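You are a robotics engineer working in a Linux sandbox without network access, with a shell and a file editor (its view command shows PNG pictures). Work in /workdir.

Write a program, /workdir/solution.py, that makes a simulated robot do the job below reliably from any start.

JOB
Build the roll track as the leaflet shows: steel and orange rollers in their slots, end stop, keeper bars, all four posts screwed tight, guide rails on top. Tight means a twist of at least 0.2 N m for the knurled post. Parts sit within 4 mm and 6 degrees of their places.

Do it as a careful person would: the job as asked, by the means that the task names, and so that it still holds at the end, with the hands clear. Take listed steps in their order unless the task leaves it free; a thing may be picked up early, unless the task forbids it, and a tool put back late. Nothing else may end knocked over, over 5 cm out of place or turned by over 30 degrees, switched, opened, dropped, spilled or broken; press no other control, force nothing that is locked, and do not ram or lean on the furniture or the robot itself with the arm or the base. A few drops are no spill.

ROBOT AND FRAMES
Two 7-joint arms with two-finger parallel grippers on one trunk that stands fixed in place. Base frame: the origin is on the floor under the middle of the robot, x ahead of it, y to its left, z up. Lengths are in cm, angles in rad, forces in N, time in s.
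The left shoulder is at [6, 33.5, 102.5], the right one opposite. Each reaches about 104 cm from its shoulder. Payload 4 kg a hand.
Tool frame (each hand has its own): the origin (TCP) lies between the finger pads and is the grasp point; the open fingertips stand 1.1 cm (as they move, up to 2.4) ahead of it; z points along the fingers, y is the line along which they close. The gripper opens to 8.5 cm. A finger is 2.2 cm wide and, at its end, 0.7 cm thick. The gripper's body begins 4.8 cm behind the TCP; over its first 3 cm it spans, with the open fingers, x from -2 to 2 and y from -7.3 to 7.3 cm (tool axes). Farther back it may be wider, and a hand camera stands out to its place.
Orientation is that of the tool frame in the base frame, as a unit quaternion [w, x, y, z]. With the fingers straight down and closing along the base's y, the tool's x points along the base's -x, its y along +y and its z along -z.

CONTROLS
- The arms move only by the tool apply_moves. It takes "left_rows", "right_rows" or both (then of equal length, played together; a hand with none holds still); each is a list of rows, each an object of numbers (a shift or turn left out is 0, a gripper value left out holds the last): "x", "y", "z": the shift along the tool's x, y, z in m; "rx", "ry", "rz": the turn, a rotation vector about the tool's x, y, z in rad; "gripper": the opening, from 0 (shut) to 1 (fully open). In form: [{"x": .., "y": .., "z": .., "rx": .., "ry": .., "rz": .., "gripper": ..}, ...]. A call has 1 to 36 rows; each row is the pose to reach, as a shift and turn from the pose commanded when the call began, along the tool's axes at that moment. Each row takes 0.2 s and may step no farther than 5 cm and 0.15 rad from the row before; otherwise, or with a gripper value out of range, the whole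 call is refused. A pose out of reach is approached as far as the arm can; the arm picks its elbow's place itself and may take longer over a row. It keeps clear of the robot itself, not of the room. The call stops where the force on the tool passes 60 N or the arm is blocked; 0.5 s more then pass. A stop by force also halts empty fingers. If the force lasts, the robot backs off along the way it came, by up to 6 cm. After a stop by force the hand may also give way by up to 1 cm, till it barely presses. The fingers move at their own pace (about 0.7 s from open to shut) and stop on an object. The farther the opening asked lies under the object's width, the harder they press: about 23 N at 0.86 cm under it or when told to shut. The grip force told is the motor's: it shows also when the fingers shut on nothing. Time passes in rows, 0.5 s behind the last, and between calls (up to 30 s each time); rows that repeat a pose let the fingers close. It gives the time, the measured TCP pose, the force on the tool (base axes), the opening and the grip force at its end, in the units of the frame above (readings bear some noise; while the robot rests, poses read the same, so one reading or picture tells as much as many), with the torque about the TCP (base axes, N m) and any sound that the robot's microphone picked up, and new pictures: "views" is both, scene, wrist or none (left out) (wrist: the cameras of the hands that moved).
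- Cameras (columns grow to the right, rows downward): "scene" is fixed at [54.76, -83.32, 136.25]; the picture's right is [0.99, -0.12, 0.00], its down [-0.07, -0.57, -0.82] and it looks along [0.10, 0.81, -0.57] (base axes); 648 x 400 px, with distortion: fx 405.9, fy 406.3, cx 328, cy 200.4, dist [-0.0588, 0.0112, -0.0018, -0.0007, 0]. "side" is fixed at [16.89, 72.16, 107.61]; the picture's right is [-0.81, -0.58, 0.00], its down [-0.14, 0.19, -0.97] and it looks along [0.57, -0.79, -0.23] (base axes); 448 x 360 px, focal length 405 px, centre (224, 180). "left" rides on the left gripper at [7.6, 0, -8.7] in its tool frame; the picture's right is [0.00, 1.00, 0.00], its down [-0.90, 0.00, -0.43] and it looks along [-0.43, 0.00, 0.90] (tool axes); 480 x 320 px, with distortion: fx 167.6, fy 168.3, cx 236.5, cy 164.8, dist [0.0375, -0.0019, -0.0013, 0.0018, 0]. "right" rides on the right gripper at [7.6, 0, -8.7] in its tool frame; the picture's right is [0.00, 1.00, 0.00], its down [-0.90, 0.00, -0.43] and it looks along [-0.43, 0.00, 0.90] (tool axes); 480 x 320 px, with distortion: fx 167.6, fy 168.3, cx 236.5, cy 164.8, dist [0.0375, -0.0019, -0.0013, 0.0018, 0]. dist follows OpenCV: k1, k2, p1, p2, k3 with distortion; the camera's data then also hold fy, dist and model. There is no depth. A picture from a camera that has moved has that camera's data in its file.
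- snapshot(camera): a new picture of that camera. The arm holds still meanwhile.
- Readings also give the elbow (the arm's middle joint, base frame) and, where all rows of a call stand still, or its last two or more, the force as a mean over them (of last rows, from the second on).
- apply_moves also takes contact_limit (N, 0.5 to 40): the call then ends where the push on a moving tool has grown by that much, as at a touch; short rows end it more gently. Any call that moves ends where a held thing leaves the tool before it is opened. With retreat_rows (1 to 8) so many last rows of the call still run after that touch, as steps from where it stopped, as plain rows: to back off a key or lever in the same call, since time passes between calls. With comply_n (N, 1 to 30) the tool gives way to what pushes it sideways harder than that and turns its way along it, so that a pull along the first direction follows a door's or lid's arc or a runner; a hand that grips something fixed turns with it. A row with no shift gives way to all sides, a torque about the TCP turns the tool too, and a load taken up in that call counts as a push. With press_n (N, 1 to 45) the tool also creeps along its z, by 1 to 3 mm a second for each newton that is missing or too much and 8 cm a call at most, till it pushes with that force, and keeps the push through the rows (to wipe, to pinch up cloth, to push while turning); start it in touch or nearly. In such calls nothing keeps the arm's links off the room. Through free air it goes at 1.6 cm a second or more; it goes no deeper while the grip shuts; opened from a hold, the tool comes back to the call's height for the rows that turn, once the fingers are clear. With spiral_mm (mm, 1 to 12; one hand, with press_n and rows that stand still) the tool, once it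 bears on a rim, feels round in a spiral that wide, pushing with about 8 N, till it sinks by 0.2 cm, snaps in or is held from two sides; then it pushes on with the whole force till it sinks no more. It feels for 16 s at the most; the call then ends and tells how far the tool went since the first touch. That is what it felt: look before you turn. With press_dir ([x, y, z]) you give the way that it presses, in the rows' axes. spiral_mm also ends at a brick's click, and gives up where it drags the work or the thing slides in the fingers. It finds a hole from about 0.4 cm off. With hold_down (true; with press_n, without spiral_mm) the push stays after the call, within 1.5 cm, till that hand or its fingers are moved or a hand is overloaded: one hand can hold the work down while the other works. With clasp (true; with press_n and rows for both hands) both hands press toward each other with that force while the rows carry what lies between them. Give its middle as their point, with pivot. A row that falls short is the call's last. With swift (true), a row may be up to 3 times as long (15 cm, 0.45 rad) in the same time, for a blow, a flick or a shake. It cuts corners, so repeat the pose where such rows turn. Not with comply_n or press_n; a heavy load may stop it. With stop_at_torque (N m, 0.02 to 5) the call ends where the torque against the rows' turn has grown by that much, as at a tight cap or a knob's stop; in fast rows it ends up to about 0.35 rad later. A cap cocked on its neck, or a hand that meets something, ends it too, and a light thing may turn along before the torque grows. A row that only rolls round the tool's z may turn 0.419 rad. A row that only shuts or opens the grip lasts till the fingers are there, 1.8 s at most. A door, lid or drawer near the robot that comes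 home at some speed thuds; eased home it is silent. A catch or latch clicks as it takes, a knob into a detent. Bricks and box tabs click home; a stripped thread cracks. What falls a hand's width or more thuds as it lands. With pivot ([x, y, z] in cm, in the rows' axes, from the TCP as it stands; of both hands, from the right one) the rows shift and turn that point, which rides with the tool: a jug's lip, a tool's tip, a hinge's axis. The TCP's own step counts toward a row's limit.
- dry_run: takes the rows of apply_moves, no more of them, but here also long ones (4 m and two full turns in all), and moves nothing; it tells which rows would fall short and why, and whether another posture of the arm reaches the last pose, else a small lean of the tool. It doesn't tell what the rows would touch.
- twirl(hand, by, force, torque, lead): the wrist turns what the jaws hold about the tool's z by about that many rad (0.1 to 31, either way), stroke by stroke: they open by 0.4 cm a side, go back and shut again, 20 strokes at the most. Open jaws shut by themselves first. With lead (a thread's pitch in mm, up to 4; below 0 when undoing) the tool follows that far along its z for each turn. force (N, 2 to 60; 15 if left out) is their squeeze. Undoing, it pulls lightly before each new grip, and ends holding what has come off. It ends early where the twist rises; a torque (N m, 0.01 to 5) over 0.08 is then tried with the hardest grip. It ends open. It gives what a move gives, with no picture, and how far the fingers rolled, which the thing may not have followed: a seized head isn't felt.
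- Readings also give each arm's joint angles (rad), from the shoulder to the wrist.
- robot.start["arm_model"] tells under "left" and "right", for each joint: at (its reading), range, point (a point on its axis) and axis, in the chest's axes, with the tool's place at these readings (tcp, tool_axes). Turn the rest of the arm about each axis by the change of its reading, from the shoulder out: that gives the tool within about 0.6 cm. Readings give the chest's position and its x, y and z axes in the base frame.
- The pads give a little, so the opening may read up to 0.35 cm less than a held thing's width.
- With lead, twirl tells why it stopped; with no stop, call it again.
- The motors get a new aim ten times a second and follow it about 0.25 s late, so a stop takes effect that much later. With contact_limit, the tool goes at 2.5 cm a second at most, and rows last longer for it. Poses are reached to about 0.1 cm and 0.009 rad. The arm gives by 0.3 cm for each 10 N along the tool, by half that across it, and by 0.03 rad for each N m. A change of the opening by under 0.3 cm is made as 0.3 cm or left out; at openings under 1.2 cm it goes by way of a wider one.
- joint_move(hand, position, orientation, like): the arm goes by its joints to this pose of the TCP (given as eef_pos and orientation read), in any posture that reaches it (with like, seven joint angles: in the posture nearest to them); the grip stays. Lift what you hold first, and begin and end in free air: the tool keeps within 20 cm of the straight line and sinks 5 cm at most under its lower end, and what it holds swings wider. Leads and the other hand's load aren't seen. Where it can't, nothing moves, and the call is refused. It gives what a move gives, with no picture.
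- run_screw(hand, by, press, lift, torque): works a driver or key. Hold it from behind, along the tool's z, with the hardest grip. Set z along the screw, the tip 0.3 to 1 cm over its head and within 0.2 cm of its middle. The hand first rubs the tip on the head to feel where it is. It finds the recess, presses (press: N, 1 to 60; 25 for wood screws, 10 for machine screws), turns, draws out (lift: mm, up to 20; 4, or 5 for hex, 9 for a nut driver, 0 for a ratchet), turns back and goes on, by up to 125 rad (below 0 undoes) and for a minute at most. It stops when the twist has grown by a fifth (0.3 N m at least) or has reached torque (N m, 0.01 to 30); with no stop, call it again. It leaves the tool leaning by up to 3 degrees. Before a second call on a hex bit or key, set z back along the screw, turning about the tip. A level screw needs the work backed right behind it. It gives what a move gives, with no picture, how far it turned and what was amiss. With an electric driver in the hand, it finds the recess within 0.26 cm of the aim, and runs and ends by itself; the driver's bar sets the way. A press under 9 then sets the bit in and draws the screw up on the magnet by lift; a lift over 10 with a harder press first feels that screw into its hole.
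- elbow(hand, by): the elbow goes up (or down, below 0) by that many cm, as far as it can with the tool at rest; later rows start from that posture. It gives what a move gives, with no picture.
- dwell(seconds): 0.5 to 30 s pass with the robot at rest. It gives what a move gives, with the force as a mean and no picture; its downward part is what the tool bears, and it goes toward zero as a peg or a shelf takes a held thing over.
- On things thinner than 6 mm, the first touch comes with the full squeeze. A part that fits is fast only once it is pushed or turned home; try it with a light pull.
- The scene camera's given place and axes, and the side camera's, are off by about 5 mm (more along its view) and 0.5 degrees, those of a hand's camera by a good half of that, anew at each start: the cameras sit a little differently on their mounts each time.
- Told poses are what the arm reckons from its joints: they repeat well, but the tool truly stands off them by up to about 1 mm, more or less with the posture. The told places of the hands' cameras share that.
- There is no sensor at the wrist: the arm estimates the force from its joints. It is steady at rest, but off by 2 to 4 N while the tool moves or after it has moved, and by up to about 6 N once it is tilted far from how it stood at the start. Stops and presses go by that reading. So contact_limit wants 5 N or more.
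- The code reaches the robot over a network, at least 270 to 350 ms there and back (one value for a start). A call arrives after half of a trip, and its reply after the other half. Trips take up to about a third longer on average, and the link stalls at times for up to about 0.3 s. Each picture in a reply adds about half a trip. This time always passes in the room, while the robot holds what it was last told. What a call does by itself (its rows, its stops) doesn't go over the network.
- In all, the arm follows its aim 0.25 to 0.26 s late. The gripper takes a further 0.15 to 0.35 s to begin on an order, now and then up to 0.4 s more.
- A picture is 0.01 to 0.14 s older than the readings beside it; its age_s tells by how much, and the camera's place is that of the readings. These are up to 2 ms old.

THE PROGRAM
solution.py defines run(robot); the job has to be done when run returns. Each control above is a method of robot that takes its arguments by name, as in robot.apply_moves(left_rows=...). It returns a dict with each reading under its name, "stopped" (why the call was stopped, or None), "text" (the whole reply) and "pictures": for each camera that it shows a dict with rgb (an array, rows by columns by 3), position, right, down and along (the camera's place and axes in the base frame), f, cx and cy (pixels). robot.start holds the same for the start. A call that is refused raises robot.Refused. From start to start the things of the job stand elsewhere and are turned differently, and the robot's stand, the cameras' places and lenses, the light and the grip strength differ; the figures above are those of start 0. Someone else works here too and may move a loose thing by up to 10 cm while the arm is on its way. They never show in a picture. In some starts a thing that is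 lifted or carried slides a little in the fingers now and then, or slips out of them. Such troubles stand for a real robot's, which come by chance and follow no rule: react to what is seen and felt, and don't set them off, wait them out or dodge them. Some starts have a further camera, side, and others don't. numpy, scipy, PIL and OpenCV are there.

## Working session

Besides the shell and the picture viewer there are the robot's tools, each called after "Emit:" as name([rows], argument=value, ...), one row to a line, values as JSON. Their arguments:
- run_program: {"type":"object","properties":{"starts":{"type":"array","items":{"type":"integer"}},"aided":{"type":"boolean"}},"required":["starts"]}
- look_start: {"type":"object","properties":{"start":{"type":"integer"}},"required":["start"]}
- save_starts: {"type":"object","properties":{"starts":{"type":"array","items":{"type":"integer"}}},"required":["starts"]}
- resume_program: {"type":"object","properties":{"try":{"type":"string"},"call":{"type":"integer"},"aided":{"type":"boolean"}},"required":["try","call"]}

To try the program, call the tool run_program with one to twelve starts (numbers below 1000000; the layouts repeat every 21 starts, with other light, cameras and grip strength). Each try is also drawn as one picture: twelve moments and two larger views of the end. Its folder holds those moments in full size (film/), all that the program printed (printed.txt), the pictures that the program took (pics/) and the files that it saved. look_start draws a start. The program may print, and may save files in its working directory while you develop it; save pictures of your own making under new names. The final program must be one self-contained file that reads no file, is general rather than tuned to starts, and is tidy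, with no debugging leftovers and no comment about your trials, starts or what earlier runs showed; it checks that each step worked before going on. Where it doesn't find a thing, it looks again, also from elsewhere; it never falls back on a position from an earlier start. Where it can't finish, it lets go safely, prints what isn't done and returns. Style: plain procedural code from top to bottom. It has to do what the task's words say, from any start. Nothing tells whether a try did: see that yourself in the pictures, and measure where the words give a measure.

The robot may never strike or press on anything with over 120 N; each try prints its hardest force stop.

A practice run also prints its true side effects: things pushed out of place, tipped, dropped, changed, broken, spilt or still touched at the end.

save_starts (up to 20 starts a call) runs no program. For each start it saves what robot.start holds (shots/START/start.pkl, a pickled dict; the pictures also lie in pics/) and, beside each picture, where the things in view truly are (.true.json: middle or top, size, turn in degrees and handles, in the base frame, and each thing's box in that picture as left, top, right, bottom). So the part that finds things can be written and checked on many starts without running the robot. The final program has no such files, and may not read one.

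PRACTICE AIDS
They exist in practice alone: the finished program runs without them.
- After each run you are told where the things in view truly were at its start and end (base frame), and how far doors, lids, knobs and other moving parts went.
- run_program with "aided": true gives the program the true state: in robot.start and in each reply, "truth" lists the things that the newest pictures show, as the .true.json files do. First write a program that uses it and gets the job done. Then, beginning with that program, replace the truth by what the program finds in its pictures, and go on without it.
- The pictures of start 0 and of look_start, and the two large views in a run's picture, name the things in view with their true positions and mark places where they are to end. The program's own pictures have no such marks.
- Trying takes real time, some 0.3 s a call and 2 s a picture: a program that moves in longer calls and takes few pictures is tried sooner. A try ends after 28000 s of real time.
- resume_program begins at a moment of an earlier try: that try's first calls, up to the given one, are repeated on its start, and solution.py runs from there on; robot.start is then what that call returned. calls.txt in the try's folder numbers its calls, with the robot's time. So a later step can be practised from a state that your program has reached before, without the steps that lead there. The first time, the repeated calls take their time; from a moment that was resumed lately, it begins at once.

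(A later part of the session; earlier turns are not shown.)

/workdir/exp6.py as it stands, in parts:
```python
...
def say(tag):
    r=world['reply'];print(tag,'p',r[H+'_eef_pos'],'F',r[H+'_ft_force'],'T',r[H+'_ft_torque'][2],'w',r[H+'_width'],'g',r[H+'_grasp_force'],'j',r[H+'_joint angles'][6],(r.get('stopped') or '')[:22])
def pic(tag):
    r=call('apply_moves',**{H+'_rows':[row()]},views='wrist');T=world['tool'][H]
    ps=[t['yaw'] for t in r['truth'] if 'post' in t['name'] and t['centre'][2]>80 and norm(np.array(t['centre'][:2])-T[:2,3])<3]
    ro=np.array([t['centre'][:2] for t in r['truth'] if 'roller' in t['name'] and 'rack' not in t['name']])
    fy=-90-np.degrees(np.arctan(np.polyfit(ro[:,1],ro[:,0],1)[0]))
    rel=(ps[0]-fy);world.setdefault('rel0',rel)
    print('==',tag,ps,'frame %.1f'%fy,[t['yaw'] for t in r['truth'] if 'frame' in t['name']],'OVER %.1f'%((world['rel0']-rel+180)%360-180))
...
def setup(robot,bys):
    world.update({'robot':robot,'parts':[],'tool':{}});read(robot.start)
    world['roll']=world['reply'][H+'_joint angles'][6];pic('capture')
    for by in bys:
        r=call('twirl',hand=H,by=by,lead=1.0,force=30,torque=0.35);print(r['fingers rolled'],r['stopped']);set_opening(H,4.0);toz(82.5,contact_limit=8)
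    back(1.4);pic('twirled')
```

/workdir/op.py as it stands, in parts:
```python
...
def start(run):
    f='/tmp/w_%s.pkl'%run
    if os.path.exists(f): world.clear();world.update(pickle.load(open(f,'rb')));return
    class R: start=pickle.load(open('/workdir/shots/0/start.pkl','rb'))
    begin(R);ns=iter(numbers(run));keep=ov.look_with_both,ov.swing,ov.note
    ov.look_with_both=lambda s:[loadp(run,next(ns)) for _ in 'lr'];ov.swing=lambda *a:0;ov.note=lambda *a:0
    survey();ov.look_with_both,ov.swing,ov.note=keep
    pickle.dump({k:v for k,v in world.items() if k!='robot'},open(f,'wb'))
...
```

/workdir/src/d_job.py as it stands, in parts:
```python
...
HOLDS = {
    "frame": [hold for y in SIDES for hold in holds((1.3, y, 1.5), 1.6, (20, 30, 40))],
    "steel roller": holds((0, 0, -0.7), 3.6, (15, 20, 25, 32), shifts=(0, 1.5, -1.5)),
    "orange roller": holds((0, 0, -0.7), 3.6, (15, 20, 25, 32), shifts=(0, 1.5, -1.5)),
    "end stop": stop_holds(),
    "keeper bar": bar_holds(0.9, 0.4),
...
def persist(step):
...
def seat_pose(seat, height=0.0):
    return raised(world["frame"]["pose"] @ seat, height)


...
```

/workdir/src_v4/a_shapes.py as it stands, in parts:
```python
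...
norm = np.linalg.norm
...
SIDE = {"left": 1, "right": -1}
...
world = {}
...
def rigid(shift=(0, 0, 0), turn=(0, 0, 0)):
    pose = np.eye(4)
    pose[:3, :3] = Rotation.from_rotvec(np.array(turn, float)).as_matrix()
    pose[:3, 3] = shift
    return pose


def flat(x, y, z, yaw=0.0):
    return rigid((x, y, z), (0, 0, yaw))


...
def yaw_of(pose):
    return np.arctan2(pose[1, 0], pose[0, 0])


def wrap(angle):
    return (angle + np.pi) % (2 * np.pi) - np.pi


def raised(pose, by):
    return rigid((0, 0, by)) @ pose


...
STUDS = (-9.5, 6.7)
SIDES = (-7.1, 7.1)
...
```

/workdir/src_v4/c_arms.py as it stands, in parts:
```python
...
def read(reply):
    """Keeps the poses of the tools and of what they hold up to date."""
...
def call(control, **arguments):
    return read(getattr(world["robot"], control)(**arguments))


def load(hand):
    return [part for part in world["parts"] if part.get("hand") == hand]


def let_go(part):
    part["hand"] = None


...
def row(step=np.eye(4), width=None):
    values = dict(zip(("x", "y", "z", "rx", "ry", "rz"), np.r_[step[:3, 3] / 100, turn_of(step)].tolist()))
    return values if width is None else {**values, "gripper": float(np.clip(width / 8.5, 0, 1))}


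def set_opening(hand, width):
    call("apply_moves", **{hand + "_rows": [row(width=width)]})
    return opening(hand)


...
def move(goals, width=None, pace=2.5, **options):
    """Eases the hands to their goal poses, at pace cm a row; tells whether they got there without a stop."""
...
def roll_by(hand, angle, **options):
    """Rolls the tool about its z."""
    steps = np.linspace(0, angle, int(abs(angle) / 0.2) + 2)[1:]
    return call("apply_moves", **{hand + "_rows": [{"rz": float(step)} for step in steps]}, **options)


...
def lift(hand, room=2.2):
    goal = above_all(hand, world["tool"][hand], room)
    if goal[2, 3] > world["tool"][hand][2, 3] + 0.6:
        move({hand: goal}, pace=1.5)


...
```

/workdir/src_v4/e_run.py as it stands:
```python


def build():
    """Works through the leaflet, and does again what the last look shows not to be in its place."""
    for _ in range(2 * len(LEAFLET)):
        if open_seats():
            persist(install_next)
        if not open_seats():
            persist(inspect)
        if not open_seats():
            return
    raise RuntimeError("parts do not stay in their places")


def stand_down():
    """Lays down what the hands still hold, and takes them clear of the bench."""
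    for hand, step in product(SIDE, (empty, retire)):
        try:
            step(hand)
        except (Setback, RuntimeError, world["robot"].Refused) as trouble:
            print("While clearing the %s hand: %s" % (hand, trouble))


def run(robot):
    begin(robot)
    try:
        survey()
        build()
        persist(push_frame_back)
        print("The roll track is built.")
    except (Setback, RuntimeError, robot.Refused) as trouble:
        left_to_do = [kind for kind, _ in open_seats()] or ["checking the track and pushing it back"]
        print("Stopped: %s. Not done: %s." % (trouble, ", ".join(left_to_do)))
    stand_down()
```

```bash
cd /workdir; cat $(ls -d runs/*_start130 | tail -1)/printed.txt
```

```text
== capture [-169.0] frame -90.8 [-91.0] OVER 0.0
14.137 None
12.741 None
== twirled [-176.0] frame -90.8 [-91.0] OVER 7.0
 pressed p [69.45, 8.51, 83.55] F [-17.0, 7.3, 45.0] T 0.13 w 1.48 g 23.0 j 0.066 
 rolled 0.7 p [69.06, 7.4, 83.56] F [-21.9, -5.0, 48.0] T 0.38 w 1.45 g 23.4 j 1.354 
 eased p [69.04, 7.42, 83.57] F [-3.4, -13.6, 4.1] T 0.08 w 1.45 g 23.0 j 1.367 
== opened [-176.0] frame -90.8 [-91.0] OVER 7.0
 pressed p [69.43, 8.55, 83.56] F [-17.5, 6.7, 45.1] T 0.0 w 1.48 g 22.9 j -0.024 
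 rolled 0.6 p [69.2, 7.46, 83.56] F [-18.0, -3.9, 47.5] T 0.38 w 1.48 g 22.9 j 1.264 
 eased p [69.19, 7.48, 83.57] F [-0.8, -12.3, 3.3] T 0.06 w 1.48 g 22.6 j 1.278 
== opened [-176.0] frame -90.8 [-91.0] OVER 7.0
 pressed p [69.42, 8.54, 83.57] F [-17.5, 6.8, 44.6] T 0.1 w 1.48 g 22.7 j -0.042 
 rolled 0.5 p [69.22, 7.41, 83.58] F [-16.8, -4.1, 45.0] T 0.36 w 1.48 g 22.5 j 1.243 
 eased p [69.2, 7.42, 83.59] F [-1.1, -12.3, 4.2] T 0.04 w 1.48 g 22.7 j 1.258 
== opened [-176.0] frame -90.8 [-91.0] OVER 7.0
 pressed p [69.44, 8.54, 83.56] F [-20.5, 9.2, 45.4] T 0.06 w 1.48 g 22.6 j -0.03 
 rolled 0.4 p [69.2, 7.38, 83.58] F [-1.7, 1.5, 2.5] T 0.2 w 1.45 g 22.9 j 1.257 stopped in row 7 (left
 eased p [69.2, 7.38, 83.58] F [-2.7, 0.3, 3.6] T 0.16 w 1.45 g 23.0 j 1.258 
== opened [-176.0] frame -90.8 [-91.0] OVER 7.0
 pressed p [69.82, 8.41, 83.55] F [-15.1, 16.3, 44.7] T 0.07 w 1.48 g 23.1 j -0.044 
 rolled 0.3 p [69.19, 6.67, 83.52] F [-19.3, 0.4, 46.1] T 0.24 w 0.0 g 12.3 j 1.244 
 eased p [69.2, 6.69, 83.55] F [-0.1, -8.2, 3.6] T 0.06 w 0.0 g 13.3 j 1.255 
== opened [-176.0] frame -90.8 [-91.0] OVER 7.0
 pressed p [69.79, 8.4, 83.54] F [-15.5, 17.3, 44.5] T 0.14 w 1.48 g 22.8 j -0.04 
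 rolled 0.3 p [69.17, 6.69, 83.52] F [-20.4, 3.9, 46.4] T 0.37 w 0.0 g 13.3 j 1.25 
 eased p [69.23, 6.7, 83.54] F [-0.1, -5.5, 3.3] T 0.15 w 0.0 g 13.0 j 1.262 
== opened [-176.0] frame -90.8 [-91.0] OVER 7.0
 slow pinch p [69.21, 7.44, 83.56] F [-8.5, 5.3, 18.7] T 0.26 w 1.48 g 22.7 j 1.258 
== after [-176.0] frame -90.8 [-91.0] OVER 7.0
 slow pinch p [69.15, 7.25, 82.5] F [-3.9, -2.2, 0.8] T 0.16 w 2.52 g 22.8 j 1.274 
== after [-177.0] frame -90.8 [-91.0] OVER 8.0
 slow pinch p [69.14, 7.22, 82.56] F [-5.6, 0.2, 3.2] T -0.05 w 2.52 g 22.2 j 1.267 
== after [-177.0] frame -90.8 [-91.0] OVER 8.0
 slow pressed p [69.21, 6.62, 83.53] F [-18.1, 1.7, 44.8] T 0.26 w 0.0 g 12.4 j 1.248 
== after [-177.0] frame -90.8 [-91.0] OVER 8.0
 slow pressed p [69.42, 6.34, 83.54] F [-16.7, 5.0, 43.5] T 0.19 w 0.0 g 12.9 j 1.241 
== after [-177.0] frame -90.8 [-91.0] OVER 8.0
 slow pressed p [70.43, 6.62, 83.58] F [-3.1, -1.1, 2.3] T 0.19 w 0.0 g 13.0 j 0.806 stopped in row 26 (lef
== after [-177.0] frame -90.8 [-91.0] OVER 8.0
```

```bash
cd /workdir; for s in 118 116; do echo == $s; grep -E -B2 -A0 "CAPTURE|stop_at_torque|twirl" runs/031_start$s/log.txt | grep -E "CAPTURE|#" | cut -c1-170 | head -44; done
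```

```text
== 118
 #282 664s apply_moves {'contact_limit': 6} l n7 [69.36, 9.5, 83.0] F[-1.2, 0.6, 3.0] w2.60 T0.17 J0.1,1.3 
CAPTURE left from ([65.9, 34.7], -45.3) tool yaw -90.8 at [69.4  9.5] grip 42.0
 #283 727s twirl {'by': 15.0, 'lead': 1.0, 'force': 30, 'torque': 0.35} l n0 [69.39, 9.54, 82.82] F[0.6, 0.3, 0.3] w3.88 T-0.03 J-0.4,2.6 
 #284 728s apply_moves  l n1 [69.39, 9.54, 82.82] F[0.5, 0.4, 0.3] w3.88 T-0.04 J-0.4,2.6 
 #285 729s apply_moves {'contact_limit': 8} l n2 [69.39, 9.53, 82.44] F[0.9, 0.8, 0.6] w3.88 T0.05 J-0.4,2.6 
 #286 792s twirl {'by': 15.0, 'lead': 1.0, 'force': 30, 'torque': 0.35} l n0 [69.41, 9.53, 82.14] F[-0.3, 0.6, 1.4] w3.88 T0.09 J-0.5,2.8 
 #291 801s apply_moves  l n1 [69.34, 9.54, 83.9] F[-0.9, 0.0, -0.3] w1.48 T-0.05 J0.0,0.1 
 #292 804s apply_moves {'press_n': 45} l n10 [69.53, 9.44, 83.44] F[-17.0, 8.1, 46.1] w1.48 T0.06 J0.0,0.1 
 #293 807s apply_moves {'press_n': 45, 'stop_at_torque': 0.7} l n7 [69.13, 8.37, 83.44] F[-20.8, -3.8, 46.8] w1.48 T0.33 J-0.3,1.3 
 #298 818s apply_moves  l n1 [69.42, 9.51, 83.94] F[0.3, -1.2, -0.2] w1.48 T-0.08 J0.0,-0.0 
 #299 820s apply_moves {'press_n': 45} l n10 [69.58, 9.44, 83.44] F[-13.2, 4.9, 45.0] w1.48 T0.09 J0.0,-0.0 
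 #300 824s apply_moves {'press_n': 45, 'stop_at_torque': 0.6} l n7 [69.23, 8.36, 83.46] F[-18.7, -3.6, 46.2] w1.48 T0.29 J-0.3,1.3 
 #305 834s apply_moves  l n1 [69.45, 9.5, 83.89] F[-1.0, 0.4, 0.3] w1.48 T0.0 J-0.0,-0.0 
 #306 837s apply_moves {'press_n': 45} l n10 [69.61, 9.46, 83.44] F[-15.3, 5.9, 44.6] w1.48 T0.18 J-0.0,-0.0 
 #307 841s apply_moves {'press_n': 45, 'stop_at_torque': 0.5} l n7 [69.22, 8.4, 83.43] F[-17.0, -4.0, 45.4] w1.48 T0.19 J-0.3,1.3 
 #312 851s apply_moves  l n1 [69.42, 9.51, 83.83] F[0.3, 1.6, 1.1] w1.48 T-0.28 J0.0,-0.0 
 #313 854s apply_moves {'press_n': 45} l n10 [69.55, 9.46, 83.45] F[-16.3, 7.2, 46.2] w1.48 T-0.1 J0.0,-0.0 
 #314 855s apply_moves {'press_n': 45, 'stop_at_torque': 0.4} l n7 [69.62, 9.43, 83.45] F[-1.2, 0.9, 2.2] w1.48 T-0.09 J0.0,0.0 stopped in row 2 (left hand): the torque
CAPTURE right from ([58.2, -37.7], 40.2) tool yaw 87.6 at [69.2 -6.8] grip 41.5
 #348 1026s twirl {'by': 15.0, 'lead': 1.0, 'force': 30, 'torque': 0.35} r n0 [69.1, -6.88, 82.76] F[-1.9, 2.2, -1.0] w3.92 T0.04 J0.2,-1.2 
 #349 1028s apply_moves  r n1 [69.1, -6.89, 82.76] F[-1.9, 2.2, -1.0] w3.92 T0.04 J0.2,-1.2 
 #350 1029s apply_moves {'contact_limit': 8} r n2 [69.13, -6.89, 82.55] F[-0.4, 0.3, -1.6] w3.92 T0.07 J0.2,-1.2 
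 #351 1091s twirl {'by': 15.0, 'lead': 1.0, 'force': 30, 'torque': 0.35} r n0 [69.18, -6.9, 82.44] F[0.5, 1.5, 0.5] w3.92 T-0.08 J0.4,-2.5 
 #356 1103s apply_moves  r n1 [69.17, -6.88, 84.0] F[3.5, 2.7, 0.6] w1.55 T-0.02 J-0.5,2.2 
 #357 1106s apply_moves {'press_n': 45} r n10 [69.3, -6.88, 83.46] F[-15.7, -8.9, 45.2] w1.55 T-0.06 J-0.5,2.2 
 #358 1110s apply_moves {'press_n': 45, 'stop_at_torque': 0.7} r n7 [69.0, -7.62, 83.42] F[-22.2, -17.4, 44.7] w1.48 T0.54 J-0.3,0.9 
 #363 1120s apply_moves  r n1 [69.19, -6.85, 83.86] F[1.8, 4.1, 0.8] w1.55 T0.03 J-0.5,2.5 
 #364 1123s apply_moves {'press_n': 45} r n10 [69.29, -6.85, 83.46] F[-14.5, -8.2, 45.0] w1.55 T-0.02 J-0.5,2.4 
 #365 1127s apply_moves {'press_n': 45, 'stop_at_torque': 0.6} r n7 [69.34, -7.93, 83.43] F[-3.6, 0.4, 3.0] w1.48 T0.01 J-0.3,1.3 stopped in row 7 (right hand): the torqu
 #385 1177s apply_moves {'contact_limit': 6} l n7 [55.2, 9.62, 83.01] F[-0.5, 2.4, 2.5] w2.60 T0.12 J-0.3,1.0 
CAPTURE left from ([64.9, 22.1], -42.2) tool yaw -91.1 at [55.3  9.7] grip 41.5
 #386 1241s twirl {'by': 15.0, 'lead': 1.0, 'force': 30, 'torque': 0.35} l n0 [55.16, 9.81, 82.79] F[0.5, 1.0, 0.7] w3.88 T0.04 J-0.9,2.9 
 #387 1242s apply_moves  l n1 [55.16, 9.81, 82.79] F[0.6, 0.9, 0.7] w3.88 T0.06 J-0.9,2.9 
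 #388 1243s apply_moves {'contact_limit': 8} l n2 [55.17, 9.82, 82.43] F[0.9, 1.1, 0.5] w3.88 T0.04 J-0.9,2.9 
 #389 1324s twirl {'by': 15.0, 'lead': 1.0, 'force': 30, 'torque': 0.35} l n0 [55.21, 9.72, 82.22] F[1.0, 0.9, 0.5] w3.92 T-0.04 J-0.5,1.4 
 #394 1333s apply_moves  l n1 [55.21, 9.73, 83.78] F[0.4, 2.8, 0.1] w1.48 T-0.19 J-0.0,-0.1 
 #395 1335s apply_moves {'press_n': 45} l n10 [55.33, 9.71, 83.42] F[-12.4, 10.1, 46.7] w1.48 T0.15 J-0.0,-0.1 
 #396 1338s apply_moves {'press_n': 45, 'stop_at_torque': 0.7} l n7 [55.04, 8.63, 83.43] F[-12.8, -3.8, 45.8] w1.48 T0.35 J-0.4,1.0 
 #401 1349s apply_moves  l n1 [55.18, 9.75, 83.79] F[0.1, 2.7, 1.4] w1.48 T-0.19 J-0.0,-0.2 
 #402 1351s apply_moves {'press_n': 45} l n10 [55.28, 9.74, 83.42] F[-10.9, 9.7, 45.6] w1.48 T0.11 J-0.0,-0.2 
 #403 1356s apply_moves {'press_n': 45, 'stop_at_torque': 0.6} l n7 [55.13, 8.72, 83.43] F[-11.6, -3.8, 46.2] w1.48 T0.34 J-0.4,1.0 
 #408 1366s apply_moves  l n1 [55.17, 9.75, 83.76] F[-0.2, 1.4, 0.2] w1.48 T-0.12 J-0.0,-0.2 
 #409 1369s apply_moves {'press_n': 45} l n10 [55.25, 9.74, 83.42] F[-12.9, 8.8, 44.3] w1.48 T-0.04 J-0.0,-0.2 
 #410 1372s apply_moves {'press_n': 45, 'stop_at_torque': 0.5} l n7 [55.13, 8.69, 83.45] F[-10.6, -2.5, 44.0] w1.48 T0.35 J-0.4,0.9 
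== 116
 #274 650s apply_moves {'contact_limit': 6} l n7 [69.65, 6.99, 83.01] F[0.0, 0.7, 1.0] w2.61 T0.06 J0.1,1.2 stopped in row 7 (left hand): the force 
CAPTURE left from ([58.2, 35.8], -43.9) tool yaw -91.6 at [69.7  7. ] grip 30.4
 #275 713s twirl {'by': 15.0, 'lead': 1.0, 'force': 30, 'torque': 0.35} l n0 [69.75, 7.06, 82.77] F[-0.5, 0.4, -2.4] w3.93 T0.03 J-0.4,2.7 
 #276 714s apply_moves  l n1 [69.75, 7.06, 82.77] F[-0.5, 0.4, -2.4] w3.93 T0.04 J-0.4,2.7 
 #277 715s apply_moves {'contact_limit': 8} l n2 [69.78, 7.07, 82.48] F[-0.3, 0.5, -1.4] w3.93 T0.02 J-0.4,2.7 
 #278 779s twirl {'by': 15.0, 'lead': 1.0, 'force': 30, 'torque': 0.35} l n0 [69.71, 7.07, 82.3] F[-1.8, 0.4, 1.0] w3.93 T-0.08 J-0.5,2.8 
 #283 788s apply_moves  l n1 [69.71, 7.06, 83.93] F[-1.5, 0.2, -1.1] w1.47 T-0.14 J0.0,-0.0 
 #284 791s apply_moves {'press_n': 45} l n10 [69.85, 7.0, 83.43] F[-16.0, 7.7, 45.0] w1.47 T0.06 J0.0,-0.0 
 #285 796s apply_moves {'press_n': 45, 'stop_at_torque': 0.7} l n7 [69.5, 6.01, 83.45] F[-18.1, -1.6, 46.0] w1.47 T0.37 J-0.2,1.3 
 #290 806s apply_moves  l n1 [69.71, 7.05, 83.78] F[-0.7, 0.5, 0.6] w1.47 T-0.09 J0.0,-0.1 
 #291 809s apply_moves {'press_n': 45} l n10 [69.82, 7.01, 83.43] F[-14.1, 6.9, 45.1] w1.47 T-0.12 J0.0,-0.1 
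 #292 812s apply_moves {'press_n': 45, 'stop_at_torque': 0.6} l n7 [69.96, 6.85, 83.45] F[-2.9, 0.3, 4.1] w1.47 T-0.15 J-0.1,0.3 stopped in row 3 (left hand): the torque
 #310 857s apply_moves {'contact_limit': 6} r n6 [69.12, -9.2, 82.93] F[0.7, -0.3, 0.2] w2.61 T-0.1 J-0.3,1.1 stopped in row 6 (right hand): the force
CAPTURE right from ([56.8, -33.6], 45.0) tool yaw 88.2 at [69.1 -9.2] grip 30.8
 #311 921s twirl {'by': 15.0, 'lead': 1.0, 'force': 30, 'torque': 0.35} r n0 [69.11, -9.09, 82.72] F[0.1, -0.7, 1.4] w3.93 T-0.08 J0.2,-1.2 
 #312 922s apply_moves  r n1 [69.11, -9.09, 82.73] F[0.2, -0.9, 1.3] w3.93 T-0.09 J0.2,-1.2 
 #313 923s apply_moves {'contact_limit': 8} r n2 [69.13, -9.09, 82.46] F[0.5, -1.0, 0.9] w3.93 T-0.02 J0.2,-1.2 
 #314 984s twirl {'by': 15.0, 'lead': 1.0, 'force': 30, 'torque': 0.35} r n0 [69.1, -9.13, 82.35] F[0.1, -1.2, 0.0] w3.93 T-0.05 J0.5,-2.8 
 #319 996s apply_moves  r n1 [69.12, -9.12, 83.79] F[0.6, 1.1, -1.0] w1.47 T-0.27 J-0.5,2.1 
 #320 998s apply_moves {'press_n': 45} r n10 [69.16, -9.15, 83.43] F[-15.2, -5.9, 45.8] w1.47 T-0.21 J-0.5,2.1 
 #321 1003s apply_moves {'press_n': 45, 'stop_at_torque': 0.7} r n7 [69.13, -9.75, 83.43] F[-2.8, 0.3, 1.1] w1.47 T-0.15 J-0.3,1.1 stopped in row 6 (right hand): the torq
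 #339 1047s apply_moves {'contact_limit': 6} l n6 [55.5, 7.55, 83.09] F[1.9, 0.0, 1.9] w2.61 T0.04 J-0.2,1.0 stopped in row 6 (left hand): the force 
CAPTURE left from ([66.6, 32.4], -45.1) tool yaw -91.9 at [55.5  7.5] grip 31.4
 #340 1111s twirl {'by': 15.0, 'lead': 1.0, 'force': 30, 'torque': 0.35} l n0 [55.48, 7.51, 82.82] F[-1.0, -0.6, 0.0] w3.93 T-0.14 J-0.8,2.9 
 #341 1112s apply_moves  l n1 [55.48, 7.51, 82.81] F[-0.9, -0.6, 0.0] w3.93 T-0.14 J-0.8,2.9 
 #342 1113s apply_moves {'contact_limit': 8} l n2 [55.53, 7.5, 82.45] F[-0.6, -0.7, 0.1] w3.93 T-0.04 J-0.8,2.9 
 #343 1176s twirl {'by': 15.0, 'lead': 1.0, 'force': 30, 'torque': 0.35} l n0 [55.49, 7.54, 82.33] F[1.3, -0.1, 0.1] w3.93 T-0.07 J-0.9,2.9 
 #348 1186s apply_moves  l n1 [55.48, 7.54, 83.86] F[-1.0, 0.2, 0.6] w1.47 T-0.02 J-0.1,0.1 
 #349 1188s apply_moves {'press_n': 45} l n10 [55.57, 7.44, 83.45] F[-12.8, 6.0, 44.4] w1.47 T-0.09 J-0.1,0.1 
 #350 1192s apply_moves {'press_n': 45, 'stop_at_torque': 0.7} l n7 [55.09, 6.61, 83.46] F[-18.6, -1.2, 48.2] w1.47 T0.35 J-0.5,1.2 
 #355 1202s apply_moves  l n1 [55.48, 7.56, 83.91] F[-1.4, 0.2, 0.5] w1.47 T-0.11 J-0.0,-0.2 
 #356 1205s apply_moves {'press_n': 45} l n10 [55.59, 7.5, 83.46] F[-14.5, 8.9, 44.2] w1.47 T-0.03 J-0.0,-0.2 
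 #357 1206s apply_moves {'press_n': 45, 'stop_at_torque': 0.6} l n7 [55.61, 7.48, 83.46] F[-2.8, 0.7, 3.2] w1.47 T-0.07 J-0.0,-0.1 stopped in row 2 (left hand): the torqu
 #377 1255s apply_moves {'contact_limit': 6} r n7 [54.92, -8.61, 82.91] F[0.1, -0.1, 0.5] w2.55 T0.05 J-0.3,0.9 stopped in row 7 (right hand): the force
CAPTURE right from ([64.9, -24.0], 59.7) tool yaw 88.1 at [55.  -8.6] grip 30.6
 #378 1318s twirl {'by': 15.0, 'lead': 1.0, 'force': 30, 'torque': 0.35} r n0 [54.92, -8.65, 82.56] F[-0.1, -0.4, -0.7] w3.93 T-0.08 J0.3,-1.2 
 #379 1319s apply_moves  r n1 [54.92, -8.65, 82.56] F[0.0, -0.3, -0.5] w3.93 T-0.07 J0.3,-1.2 
 #380 1321s apply_moves {'contact_limit': 8} r n2 [54.92, -8.65, 82.56] F[-0.1, -0.3, -0.6] w3.93 T-0.09 J0.3,-1.2 
 #381 1380s twirl {'by': 15.0, 'lead': 1.0, 'force': 30, 'torque': 0.35} r n0 [54.92, -8.68, 82.31] F[-0.2, -0.1, -0.3] w3.99 T0.02 J0.6,-2.3 it turns too hard, or the st
 #386 1391s apply_moves  r n1 [54.95, -8.64, 83.86] F[0.6, 1.1, 0.2] w1.47 T-0.13 J-0.6,1.5 
 #387 1394s apply_moves {'press_n': 45} r n10 [54.94, -8.65, 83.43] F[-11.9, -7.5, 45.6] w1.47 T-0.03 J-0.6,1.5 
 #388 1398s apply_moves {'press_n': 45, 'stop_at_torque': 0.7} r n7 [55.01, -8.54, 83.4] F[-11.6, -5.4, 44.6] w1.47 T0.4 J-0.2,0.4 
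 #393 1408s apply_moves  r n1 [54.93, -8.63, 83.94] F[-0.4, 0.5, -0.3] w1.47 T-0.05 J-0.7,2.0 
 #394 1411s apply_moves {'press_n': 45} r n10 [55.0, -8.65, 83.43] F[-9.7, -8.1, 45.0] w1.47 T0.14 J-0.7,2.0 
```

```bash
cd /workdir; python3 - <<'E'
import pickle,numpy as np
s=pickle.load(open('shots/0/start.pkl','rb'))
m=s['arm_model']['left']
print(m)
E
grep -E "#(28[0-9]|29[0-7]) " runs/031_start118/log.txt | cut -c1-170
```

```text
{'at': [-0.00157, 0.40038, -0.74613, 1.43047, 0.27, 1.41476, 2.39651], 'range': [[-3.05433, 3.05433], [-2.19911, 2.19911], [-3.05433, 3.05433], [0.03491, 2.53073], [-3.05433, 3.05433], [-2.04204, 2.04204], [-3.05433, 3.05433]], 'point': [[6.0, 33.0, -12.84], [6.0, 33.54, 0.0], [14.2, 34.19, 19.37], [22.0, 33.73, 38.92], [36.71, 19.28, 35.87], [44.38, 12.16, 34.23], [44.37, 12.12, 17.48]], 'axis': [[0.0, 0.0, -1.0], [-0.0015, 1.0, 0.0], [0.3897, 0.0006, 0.9209], [0.624, 0.7353, -0.2645], [0.7252, -0.671, -0.1545], [0.6791, 0.7341, -0.001], [-0.0001, -0.0013, -1.0]], 'slides': [False, False, False, False, False, False, False], 'tcp': [44.37, 12.1, 3.28], 'tool_axes': [[-1.0, 0.0014, 0.0001], [0.0014, 1.0, -0.0013], [-0.0001, -0.0013, -1.0]]}
 #280 660s apply_moves  l n2 [69.4, 9.51, 84.29] F[0.1, 1.3, -1.1] w2.60 T0.04 J0.1,1.3 
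 #281 662s apply_moves  l n2 [69.4, 9.51, 84.4] F[0.2, 0.8, -1.2] w2.60 T-0.05 J0.1,1.3 
 #282 664s apply_moves {'contact_limit': 6} l n7 [69.36, 9.5, 83.0] F[-1.2, 0.6, 3.0] w2.60 T0.17 J0.1,1.3 
 #283 727s twirl {'by': 15.0, 'lead': 1.0, 'force': 30, 'torque': 0.35} l n0 [69.39, 9.54, 82.82] F[0.6, 0.3, 0.3] w3.88 T-0.03 J-0.4,2.6 
 #284 728s apply_moves  l n1 [69.39, 9.54, 82.82] F[0.5, 0.4, 0.3] w3.88 T-0.04 J-0.4,2.6 
 #285 729s apply_moves {'contact_limit': 8} l n2 [69.39, 9.53, 82.44] F[0.9, 0.8, 0.6] w3.88 T0.05 J-0.4,2.6 
 #286 792s twirl {'by': 15.0, 'lead': 1.0, 'force': 30, 'torque': 0.35} l n0 [69.41, 9.53, 82.14] F[-0.3, 0.6, 1.4] w3.88 T0.09 J-0.5,2.8 
 #287 793s apply_moves  l n1 [69.41, 9.53, 82.13] F[-0.4, 0.7, 1.4] w3.88 T0.07 J-0.5,2.8 
 #288 794s apply_moves {'contact_limit': 8} l n2 [69.4, 9.52, 82.49] F[-0.4, 0.9, 1.7] w3.88 T-0.06 J-0.5,2.8 
 #289 798s apply_moves  l n15 [69.39, 9.53, 82.48] F[-1.9, -0.7, 0.0] w3.88 T0.08 J0.0,0.1 
 #290 800s apply_moves  l n3 [69.43, 9.49, 83.96] F[-0.4, 0.5, 0.3] w3.88 T-0.07 J0.0,0.1 
 #291 801s apply_moves  l n1 [69.34, 9.54, 83.9] F[-0.9, 0.0, -0.3] w1.48 T-0.05 J0.0,0.1 
 #292 804s apply_moves {'press_n': 45} l n10 [69.53, 9.44, 83.44] F[-17.0, 8.1, 46.1] w1.48 T0.06 J0.0,0.1 
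 #293 807s apply_moves {'press_n': 45, 'stop_at_torque': 0.7} l n7 [69.13, 8.37, 83.44] F[-20.8, -3.8, 46.8] w1.48 T0.33 J-0.3,1.3 
 #294 810s apply_moves {'press_n': 3} l n10 [69.12, 8.39, 83.45] F[-4.7, -10.2, 3.4] w1.48 T0.12 J-0.3,1.4 
 #295 812s apply_moves  l n1 [69.12, 8.38, 83.45] F[-1.8, 1.0, 1.4] w4.05 T0.02 J-0.3,1.4 
 #296 814s apply_moves  l n8 [69.4, 9.55, 83.25] F[0.6, 1.0, 0.1] w4.05 T-0.01 J0.0,-0.0 
 #297 816s apply_moves  l n2 [69.44, 9.55, 83.95] F[0.5, 0.1, 0.2] w4.05 T-0.09 J0.0,-0.0 
```

```bash
cd /workdir; cat > exp6a.py <<'E'
def goto(z,turn=0.0):
    T=world['T0'] if 'T0' in world else None
    move({H: flat(0,0,z-T[2,3])@T@rigid(turn=(0,0,turn))},pace=0.6)
def run(robot):
    world.update({'robot':robot,'parts':[],'tool':{}});read(robot.start);world['T0']=world['tool'][H]
    setup(robot,(15.,12.))
    for z,a,n in ((82.5,1.4,2),(82.15,1.4,2),(81.85,1.4,4),(81.85,0.5,2)):
        for k in range(n):
            goto(z,-1.4);set_opening(H,0);say(' shut');roll_by(H,a);say(' z%.2f a%.1f'%(z,a));set_opening(H,3.4);pic('after')
    goto(88)
E
cat src/a_shapes.py src/b_vision.py src/c_arms.py src/d_job.py exp6.py exp6a.py > solution.py
```

```text
(no output)
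```

Emit:
resume_program(try="033_start130", call=282, aided=true)

```text
start 130: the program ran to its end; ended at 892 s after 60 calls; force stops 0; side effects: none; picture: runs/036_start130/film.png
truly, at the start (base frame, cm): track frame middle [71.9, -0.2, 77.3], turned -91.0 degrees; steel roller middle [74.5, 22.0, 76.4], turned -99.0 degrees; steel roller middle [77.4, -28.9, 76.4], turned -78.0 degrees; rubber brake roller middle [76.7, 35.8, 76.4], turned -99.0 degrees; steel roller middle [75.9, -22.1, 76.4], turned -78.0 degrees; rubber brake roller middle [75.6, 28.9, 76.4], turned -99.0 degrees; end stop middle [86.8, -39.6, 76.5], turned -121.0 degrees; keeper bar middle [61.0, 14.5, 74.4], turned -90.0 degrees; guide rail middle [56.7, 13.2, 74.6], turned -85.0 degrees; keeper bar middle [60.6, -16.2, 74.4], turned -91.0 degrees; guide rail middle [55.7, -14.8, 74.6], turned -90.0 degrees; knurled post middle [57.6, 33.2, 77.0], turned -70.0 degrees; knurled post middle [63.2, -37.7, 77.0], turned -94.0 degrees; knurled post middle [62.8, 36.7, 77.0], turned -91.0 degrees; knurled post middle [58.2, -32.4, 77.0], turned -123.0 degrees; long roller rack middle [75.6, 29.1, 74.5], turned -99.0 degrees
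truly, at the end (base frame, cm): track frame middle [62.2, -0.7, 77.3], turned -91.0 degrees; steel roller middle [62.3, 11.5, 78.0], turned -91.0 degrees; steel roller middle [62.1, -4.8, 78.0], turned -91.0 degrees; rubber brake roller middle [62.2, 0.7, 78.0], turned -91.0 degrees; steel roller middle [62.5, 6.0, 78.0], turned -91.0 degrees; rubber brake roller middle [62.0, -10.1, 78.0], turned -91.0 degrees; end stop middle [62.1, -14.6, 79.5], turned -91.0 degrees; keeper bar middle [69.4, 0.5, 78.9], turned -91.0 degrees; guide rail middle [66.0, 61.1, 74.6], turned 0.0 degrees; keeper bar middle [55.1, 0.8, 78.9], turned -91.0 degrees; guide rail middle [66.0, -60.8, 74.6], turned 180.0 degrees; knurled post middle [57.6, 33.2, 77.0], turned -70.0 degrees; knurled post middle [63.2, -37.7, 77.0], turned -94.0 degrees; knurled post middle [69.4, 8.7, 82.4], turned 177.0 degrees; knurled post middle [58.2, -32.4, 77.0], turned -123.0 degrees; long roller rack middle [75.6, 29.1, 74.5], turned -99.0 degrees
== capture [-169.0] frame -90.8 [-91.0] OVER 0.0
14.137 None
12.008 None
== twirled [-176.0] frame -90.8 [-91.0] OVER 7.0
 shut p [69.29, 8.58, 82.51] F [0.0, -2.3, -1.4] T -0.01 w 2.55 g 22.2 j -0.154 
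 z82.50 a1.4 p [69.33, 8.73, 82.52] F [-2.2, -1.3, 0.2] T 0.13 w 2.6 g 22.9 j 1.138 
== after [-176.0] frame -90.8 [-91.0] OVER 7.0
 shut p [69.24, 8.6, 82.46] F [-1.8, -2.7, -1.3] T 0.1 w 2.55 g 22.9 j -0.15 
 z82.50 a1.4 p [69.35, 8.74, 82.51] F [-0.6, 0.2, -0.1] T 0.1 w 2.6 g 23.3 j 1.138 
== after [-177.0] frame -90.8 [-91.0] OVER 8.0
 shut p [69.3, 8.58, 82.16] F [-0.6, -1.9, 0.6] T 0.01 w 2.55 g 22.7 j -0.155 
 z82.15 a1.4 p [69.34, 8.63, 82.16] F [-2.3, -1.6, 1.0] T 0.15 w 2.6 g 22.4 j 1.136 
== after [-177.0] frame -90.8 [-91.0] OVER 8.0
 shut p [69.28, 8.56, 82.19] F [-2.0, -3.3, -0.4] T 0.03 w 2.55 g 22.6 j -0.152 
 z82.15 a1.4 p [69.34, 8.68, 82.16] F [-2.2, -1.8, -1.0] T 0.4 w 2.6 g 22.3 j 1.136 
== after [-177.0] frame -90.8 [-91.0] OVER 8.0
 shut p [69.38, 8.59, 81.97] F [0.1, -1.4, 2.9] T 0.08 w 2.55 g 23.0 j -0.155 
 z81.85 a1.4 p [69.34, 8.79, 81.86] F [-0.2, 0.5, 0.8] T 0.15 w 2.55 g 22.4 j 1.138 
== after [180.0] frame -90.8 [-91.0] OVER 11.0
 shut p [69.31, 8.56, 81.93] F [-1.1, 0.4, 1.7] T 0.17 w 2.6 g 22.7 j -0.159 
 z81.85 a1.4 p [69.35, 8.7, 81.89] F [-0.8, 0.2, 1.0] T 0.22 w 2.55 g 22.5 j 1.133 
== after [179.0] frame -91.0 [-91.0] OVER 11.9
 shut p [69.32, 8.59, 81.97] F [-0.7, -2.6, 3.1] T 0.14 w 2.6 g 22.5 j -0.159 
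 z81.85 a1.4 p [69.35, 8.78, 81.86] F [-0.6, -0.6, -0.5] T 0.19 w 2.55 g 22.7 j 1.136 
== after [178.0] frame -91.0 [-91.0] OVER 12.9
 shut p [69.25, 8.59, 81.95] F [-1.0, -1.4, 1.9] T 0.09 w 2.6 g 22.5 j -0.161 
 z81.85 a1.4 p [69.34, 8.69, 81.89] F [4.3, -2.2, -0.9] T 0.21 w 2.6 g 23.1 j 1.129 
== after [177.0] frame -91.1 [-91.0] OVER 13.8
 shut p [69.34, 8.54, 81.93] F [0.3, -2.4, 1.4] T 0.22 w 2.6 g 22.7 j -0.161 
 z81.85 a0.5 p [69.33, 8.56, 81.92] F [-1.9, -4.3, 3.3] T 0.23 w 2.6 g 22.5 j 0.302 
== after [177.0] frame -91.1 [-91.0] OVER 13.8
 shut p [69.33, 8.6, 81.96] F [-1.5, -2.7, 2.9] T 0.0 w 2.6 g 22.7 j -0.159 
 z81.85 a0.5 p [69.33, 8.6, 81.93] F [-2.0, -2.9, 2.4] T 0.23 w 2.6 g 22.4 j 0.298 
== after [177.0] frame -91.1 [-91.0] OVER 13.8
```

```bash
cd /workdir; cat $(ls -d runs/*_start130 | tail -1)/printed.txt
```

```text
== capture [-169.0] frame -90.8 [-91.0] OVER 0.0
14.137 None
12.008 None
== twirled [-176.0] frame -90.8 [-91.0] OVER 7.0
 shut p [69.29, 8.58, 82.51] F [0.0, -2.3, -1.4] T -0.01 w 2.55 g 22.2 j -0.154 
 z82.50 a1.4 p [69.33, 8.73, 82.52] F [-2.2, -1.3, 0.2] T 0.13 w 2.6 g 22.9 j 1.138 
== after [-176.0] frame -90.8 [-91.0] OVER 7.0
 shut p [69.24, 8.6, 82.46] F [-1.8, -2.7, -1.3] T 0.1 w 2.55 g 22.9 j -0.15 
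 z82.50 a1.4 p [69.35, 8.74, 82.51] F [-0.6, 0.2, -0.1] T 0.1 w 2.6 g 23.3 j 1.138 
== after [-177.0] frame -90.8 [-91.0] OVER 8.0
 shut p [69.3, 8.58, 82.16] F [-0.6, -1.9, 0.6] T 0.01 w 2.55 g 22.7 j -0.155 
 z82.15 a1.4 p [69.34, 8.63, 82.16] F [-2.3, -1.6, 1.0] T 0.15 w 2.6 g 22.4 j 1.136 
== after [-177.0] frame -90.8 [-91.0] OVER 8.0
 shut p [69.28, 8.56, 82.19] F [-2.0, -3.3, -0.4] T 0.03 w 2.55 g 22.6 j -0.152 
 z82.15 a1.4 p [69.34, 8.68, 82.16] F [-2.2, -1.8, -1.0] T 0.4 w 2.6 g 22.3 j 1.136 
== after [-177.0] frame -90.8 [-91.0] OVER 8.0
 shut p [69.38, 8.59, 81.97] F [0.1, -1.4, 2.9] T 0.08 w 2.55 g 23.0 j -0.155 
 z81.85 a1.4 p [69.34, 8.79, 81.86] F [-0.2, 0.5, 0.8] T 0.15 w 2.55 g 22.4 j 1.138 
== after [180.0] frame -90.8 [-91.0] OVER 11.0
 shut p [69.31, 8.56, 81.93] F [-1.1, 0.4, 1.7] T 0.17 w 2.6 g 22.7 j -0.159 
 z81.85 a1.4 p [69.35, 8.7, 81.89] F [-0.8, 0.2, 1.0] T 0.22 w 2.55 g 22.5 j 1.133 
== after [179.0] frame -91.0 [-91.0] OVER 11.9
 shut p [69.32, 8.59, 81.97] F [-0.7, -2.6, 3.1] T 0.14 w 2.6 g 22.5 j -0.159 
 z81.85 a1.4 p [69.35, 8.78, 81.86] F [-0.6, -0.6, -0.5] T 0.19 w 2.55 g 22.7 j 1.136 
== after [178.0] frame -91.0 [-91.0] OVER 12.9
 shut p [69.25, 8.59, 81.95] F [-1.0, -1.4, 1.9] T 0.09 w 2.6 g 22.5 j -0.161 
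 z81.85 a1.4 p [69.34, 8.69, 81.89] F [4.3, -2.2, -0.9] T 0.21 w 2.6 g 23.1 j 1.129 
== after [177.0] frame -91.1 [-91.0] OVER 13.8
 shut p [69.34, 8.54, 81.93] F [0.3, -2.4, 1.4] T 0.22 w 2.6 g 22.7 j -0.161 
 z81.85 a0.5 p [69.33, 8.56, 81.92] F [-1.9, -4.3, 3.3] T 0.23 w 2.6 g 22.5 j 0.302 
== after [177.0] frame -91.1 [-91.0] OVER 13.8
 shut p [69.33, 8.6, 81.96] F [-1.5, -2.7, 2.9] T 0.0 w 2.6 g 22.7 j -0.159 
 z81.85 a0.5 p [69.33, 8.6, 81.93] F [-2.0, -2.9, 2.4] T 0.23 w 2.6 g 22.4 j 0.298 
== after [177.0] frame -91.1 [-91.0] OVER 13.8
```

```bash
cd /workdir; cat > exp7.py <<'E'

import os
def note(*a): pass
def draw_frame_near(): pass
def build():
    global LEAFLET
    near = min(SIDES, key=lambda y: seat_pose(flat(0, y, 0))[0, 3])
    LEAFLET = [("keeper bar", flat(-1.4, near, 4.5))] + [("post", flat(x, near, 5.4)) for x in STUDS]
    world['v'] = os.urandom(1)[0] % 3
    for _ in range(3): persist(install_next)
    raise RuntimeError('done')
def over(hand):
    r = call("apply_moves", **{hand + "_rows": [row()]}, views="wrist"); T = world["tool"][hand]
    ps = [t['yaw'] for t in r['truth'] if 'post' in t['name'] and norm(np.array(t['centre'][:2]) - T[:2, 3]) < 3]
    fr = [t['yaw'] for t in r['truth'] if 'frame' in t['name']] or [world['fy']]; world['fy'] = fr[0]
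    if not ps: return 999
    rel = ps[0] - fr[0]; world.setdefault('rel0', rel)
    return (world['rel0'] - rel + 180) % 360 - 180
def tighten(part, seat, hand):
    knurl = (seat_pose(seat) @ HOLDS["post"][0]["tool"])[2, 3]
    T = world['tool'][hand]
    across = flat(T[0, 3], T[1, 3], knurl, yaw_of(T) + wrap(2 * (yaw_of(seat_pose(seat)) - yaw_of(T))) / 2) @ rigid(turn=(np.pi, 0, 0))
    let_go(part); world.pop('rel0', 0); over(hand); g = world['reply'][hand + '_grasp_force']; roll = world["reply"][hand + "_joint angles"][6]
    for by in (15., 13.):
        r = call("twirl", hand=hand, by=by, lead=1.0, force=30, torque=0.35); set_opening(hand, 4.0)
        move({hand: raised(world["tool"][hand], knurl - world["tool"][hand][2, 3])}, pace=0.25, contact_limit=8)
    roll_by(hand, SIDE[hand] * (roll - world["reply"][hand + "_joint angles"][6]))
    world['v'] = (world['v'] + 1) % 3
    print('POST', hand, 'grip', g, 'knurl %.2f' % knurl, 'twirled', over(hand), (r['stopped'] or '')[-14:], 'fy', world['fy'])
    plan = [[(.65, -1.4, 0)] * 7, [(.9, -.33, .33)] * 3 + [(.65, -1.4, 0)] * 4, [(.5, -1.4, 0)] * 2 + [(.8, -1.4, 0)] * 5][world['v']]
    for depth, a, b in plan:
        start = across @ rigid(turn=(0, 0, a))
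        move({hand: raised(start, 0.1)}, 3.4); move({hand: raised(start, -depth)}, pace=0.4)
        set_opening(hand, 0); r0 = world['reply']
        r = roll_by(hand, b - a); set_opening(hand, 3.4)
        move({hand: raised(across @ rigid(turn=(0, 0, b)), 0.1)})
        print('  d%.2f a%.1f z %.2f %.2f Fz %.0f T %.2f %.2f w %.2f OVER %d fy %d' % (depth, b - a, r0[hand + '_eef_pos'][2], r[hand + '_eef_pos'][2], r0[hand + '_ft_force'][2], r0[hand + '_ft_torque'][2], r[hand + '_ft_torque'][2], r[hand + '_width'], over(hand), world['fy']), r['stopped'] or '', r.get('sound', ''))
    set_opening(hand, 4.0); lift(hand)
def stand_down(): pass
E
cat src/a_shapes.py src/b_vision.py src/c_arms.py src/d_job.py src/e_run.py exp7.py > solution.py; python3 -m py_compile solution.py
```

```text
(no output)
```

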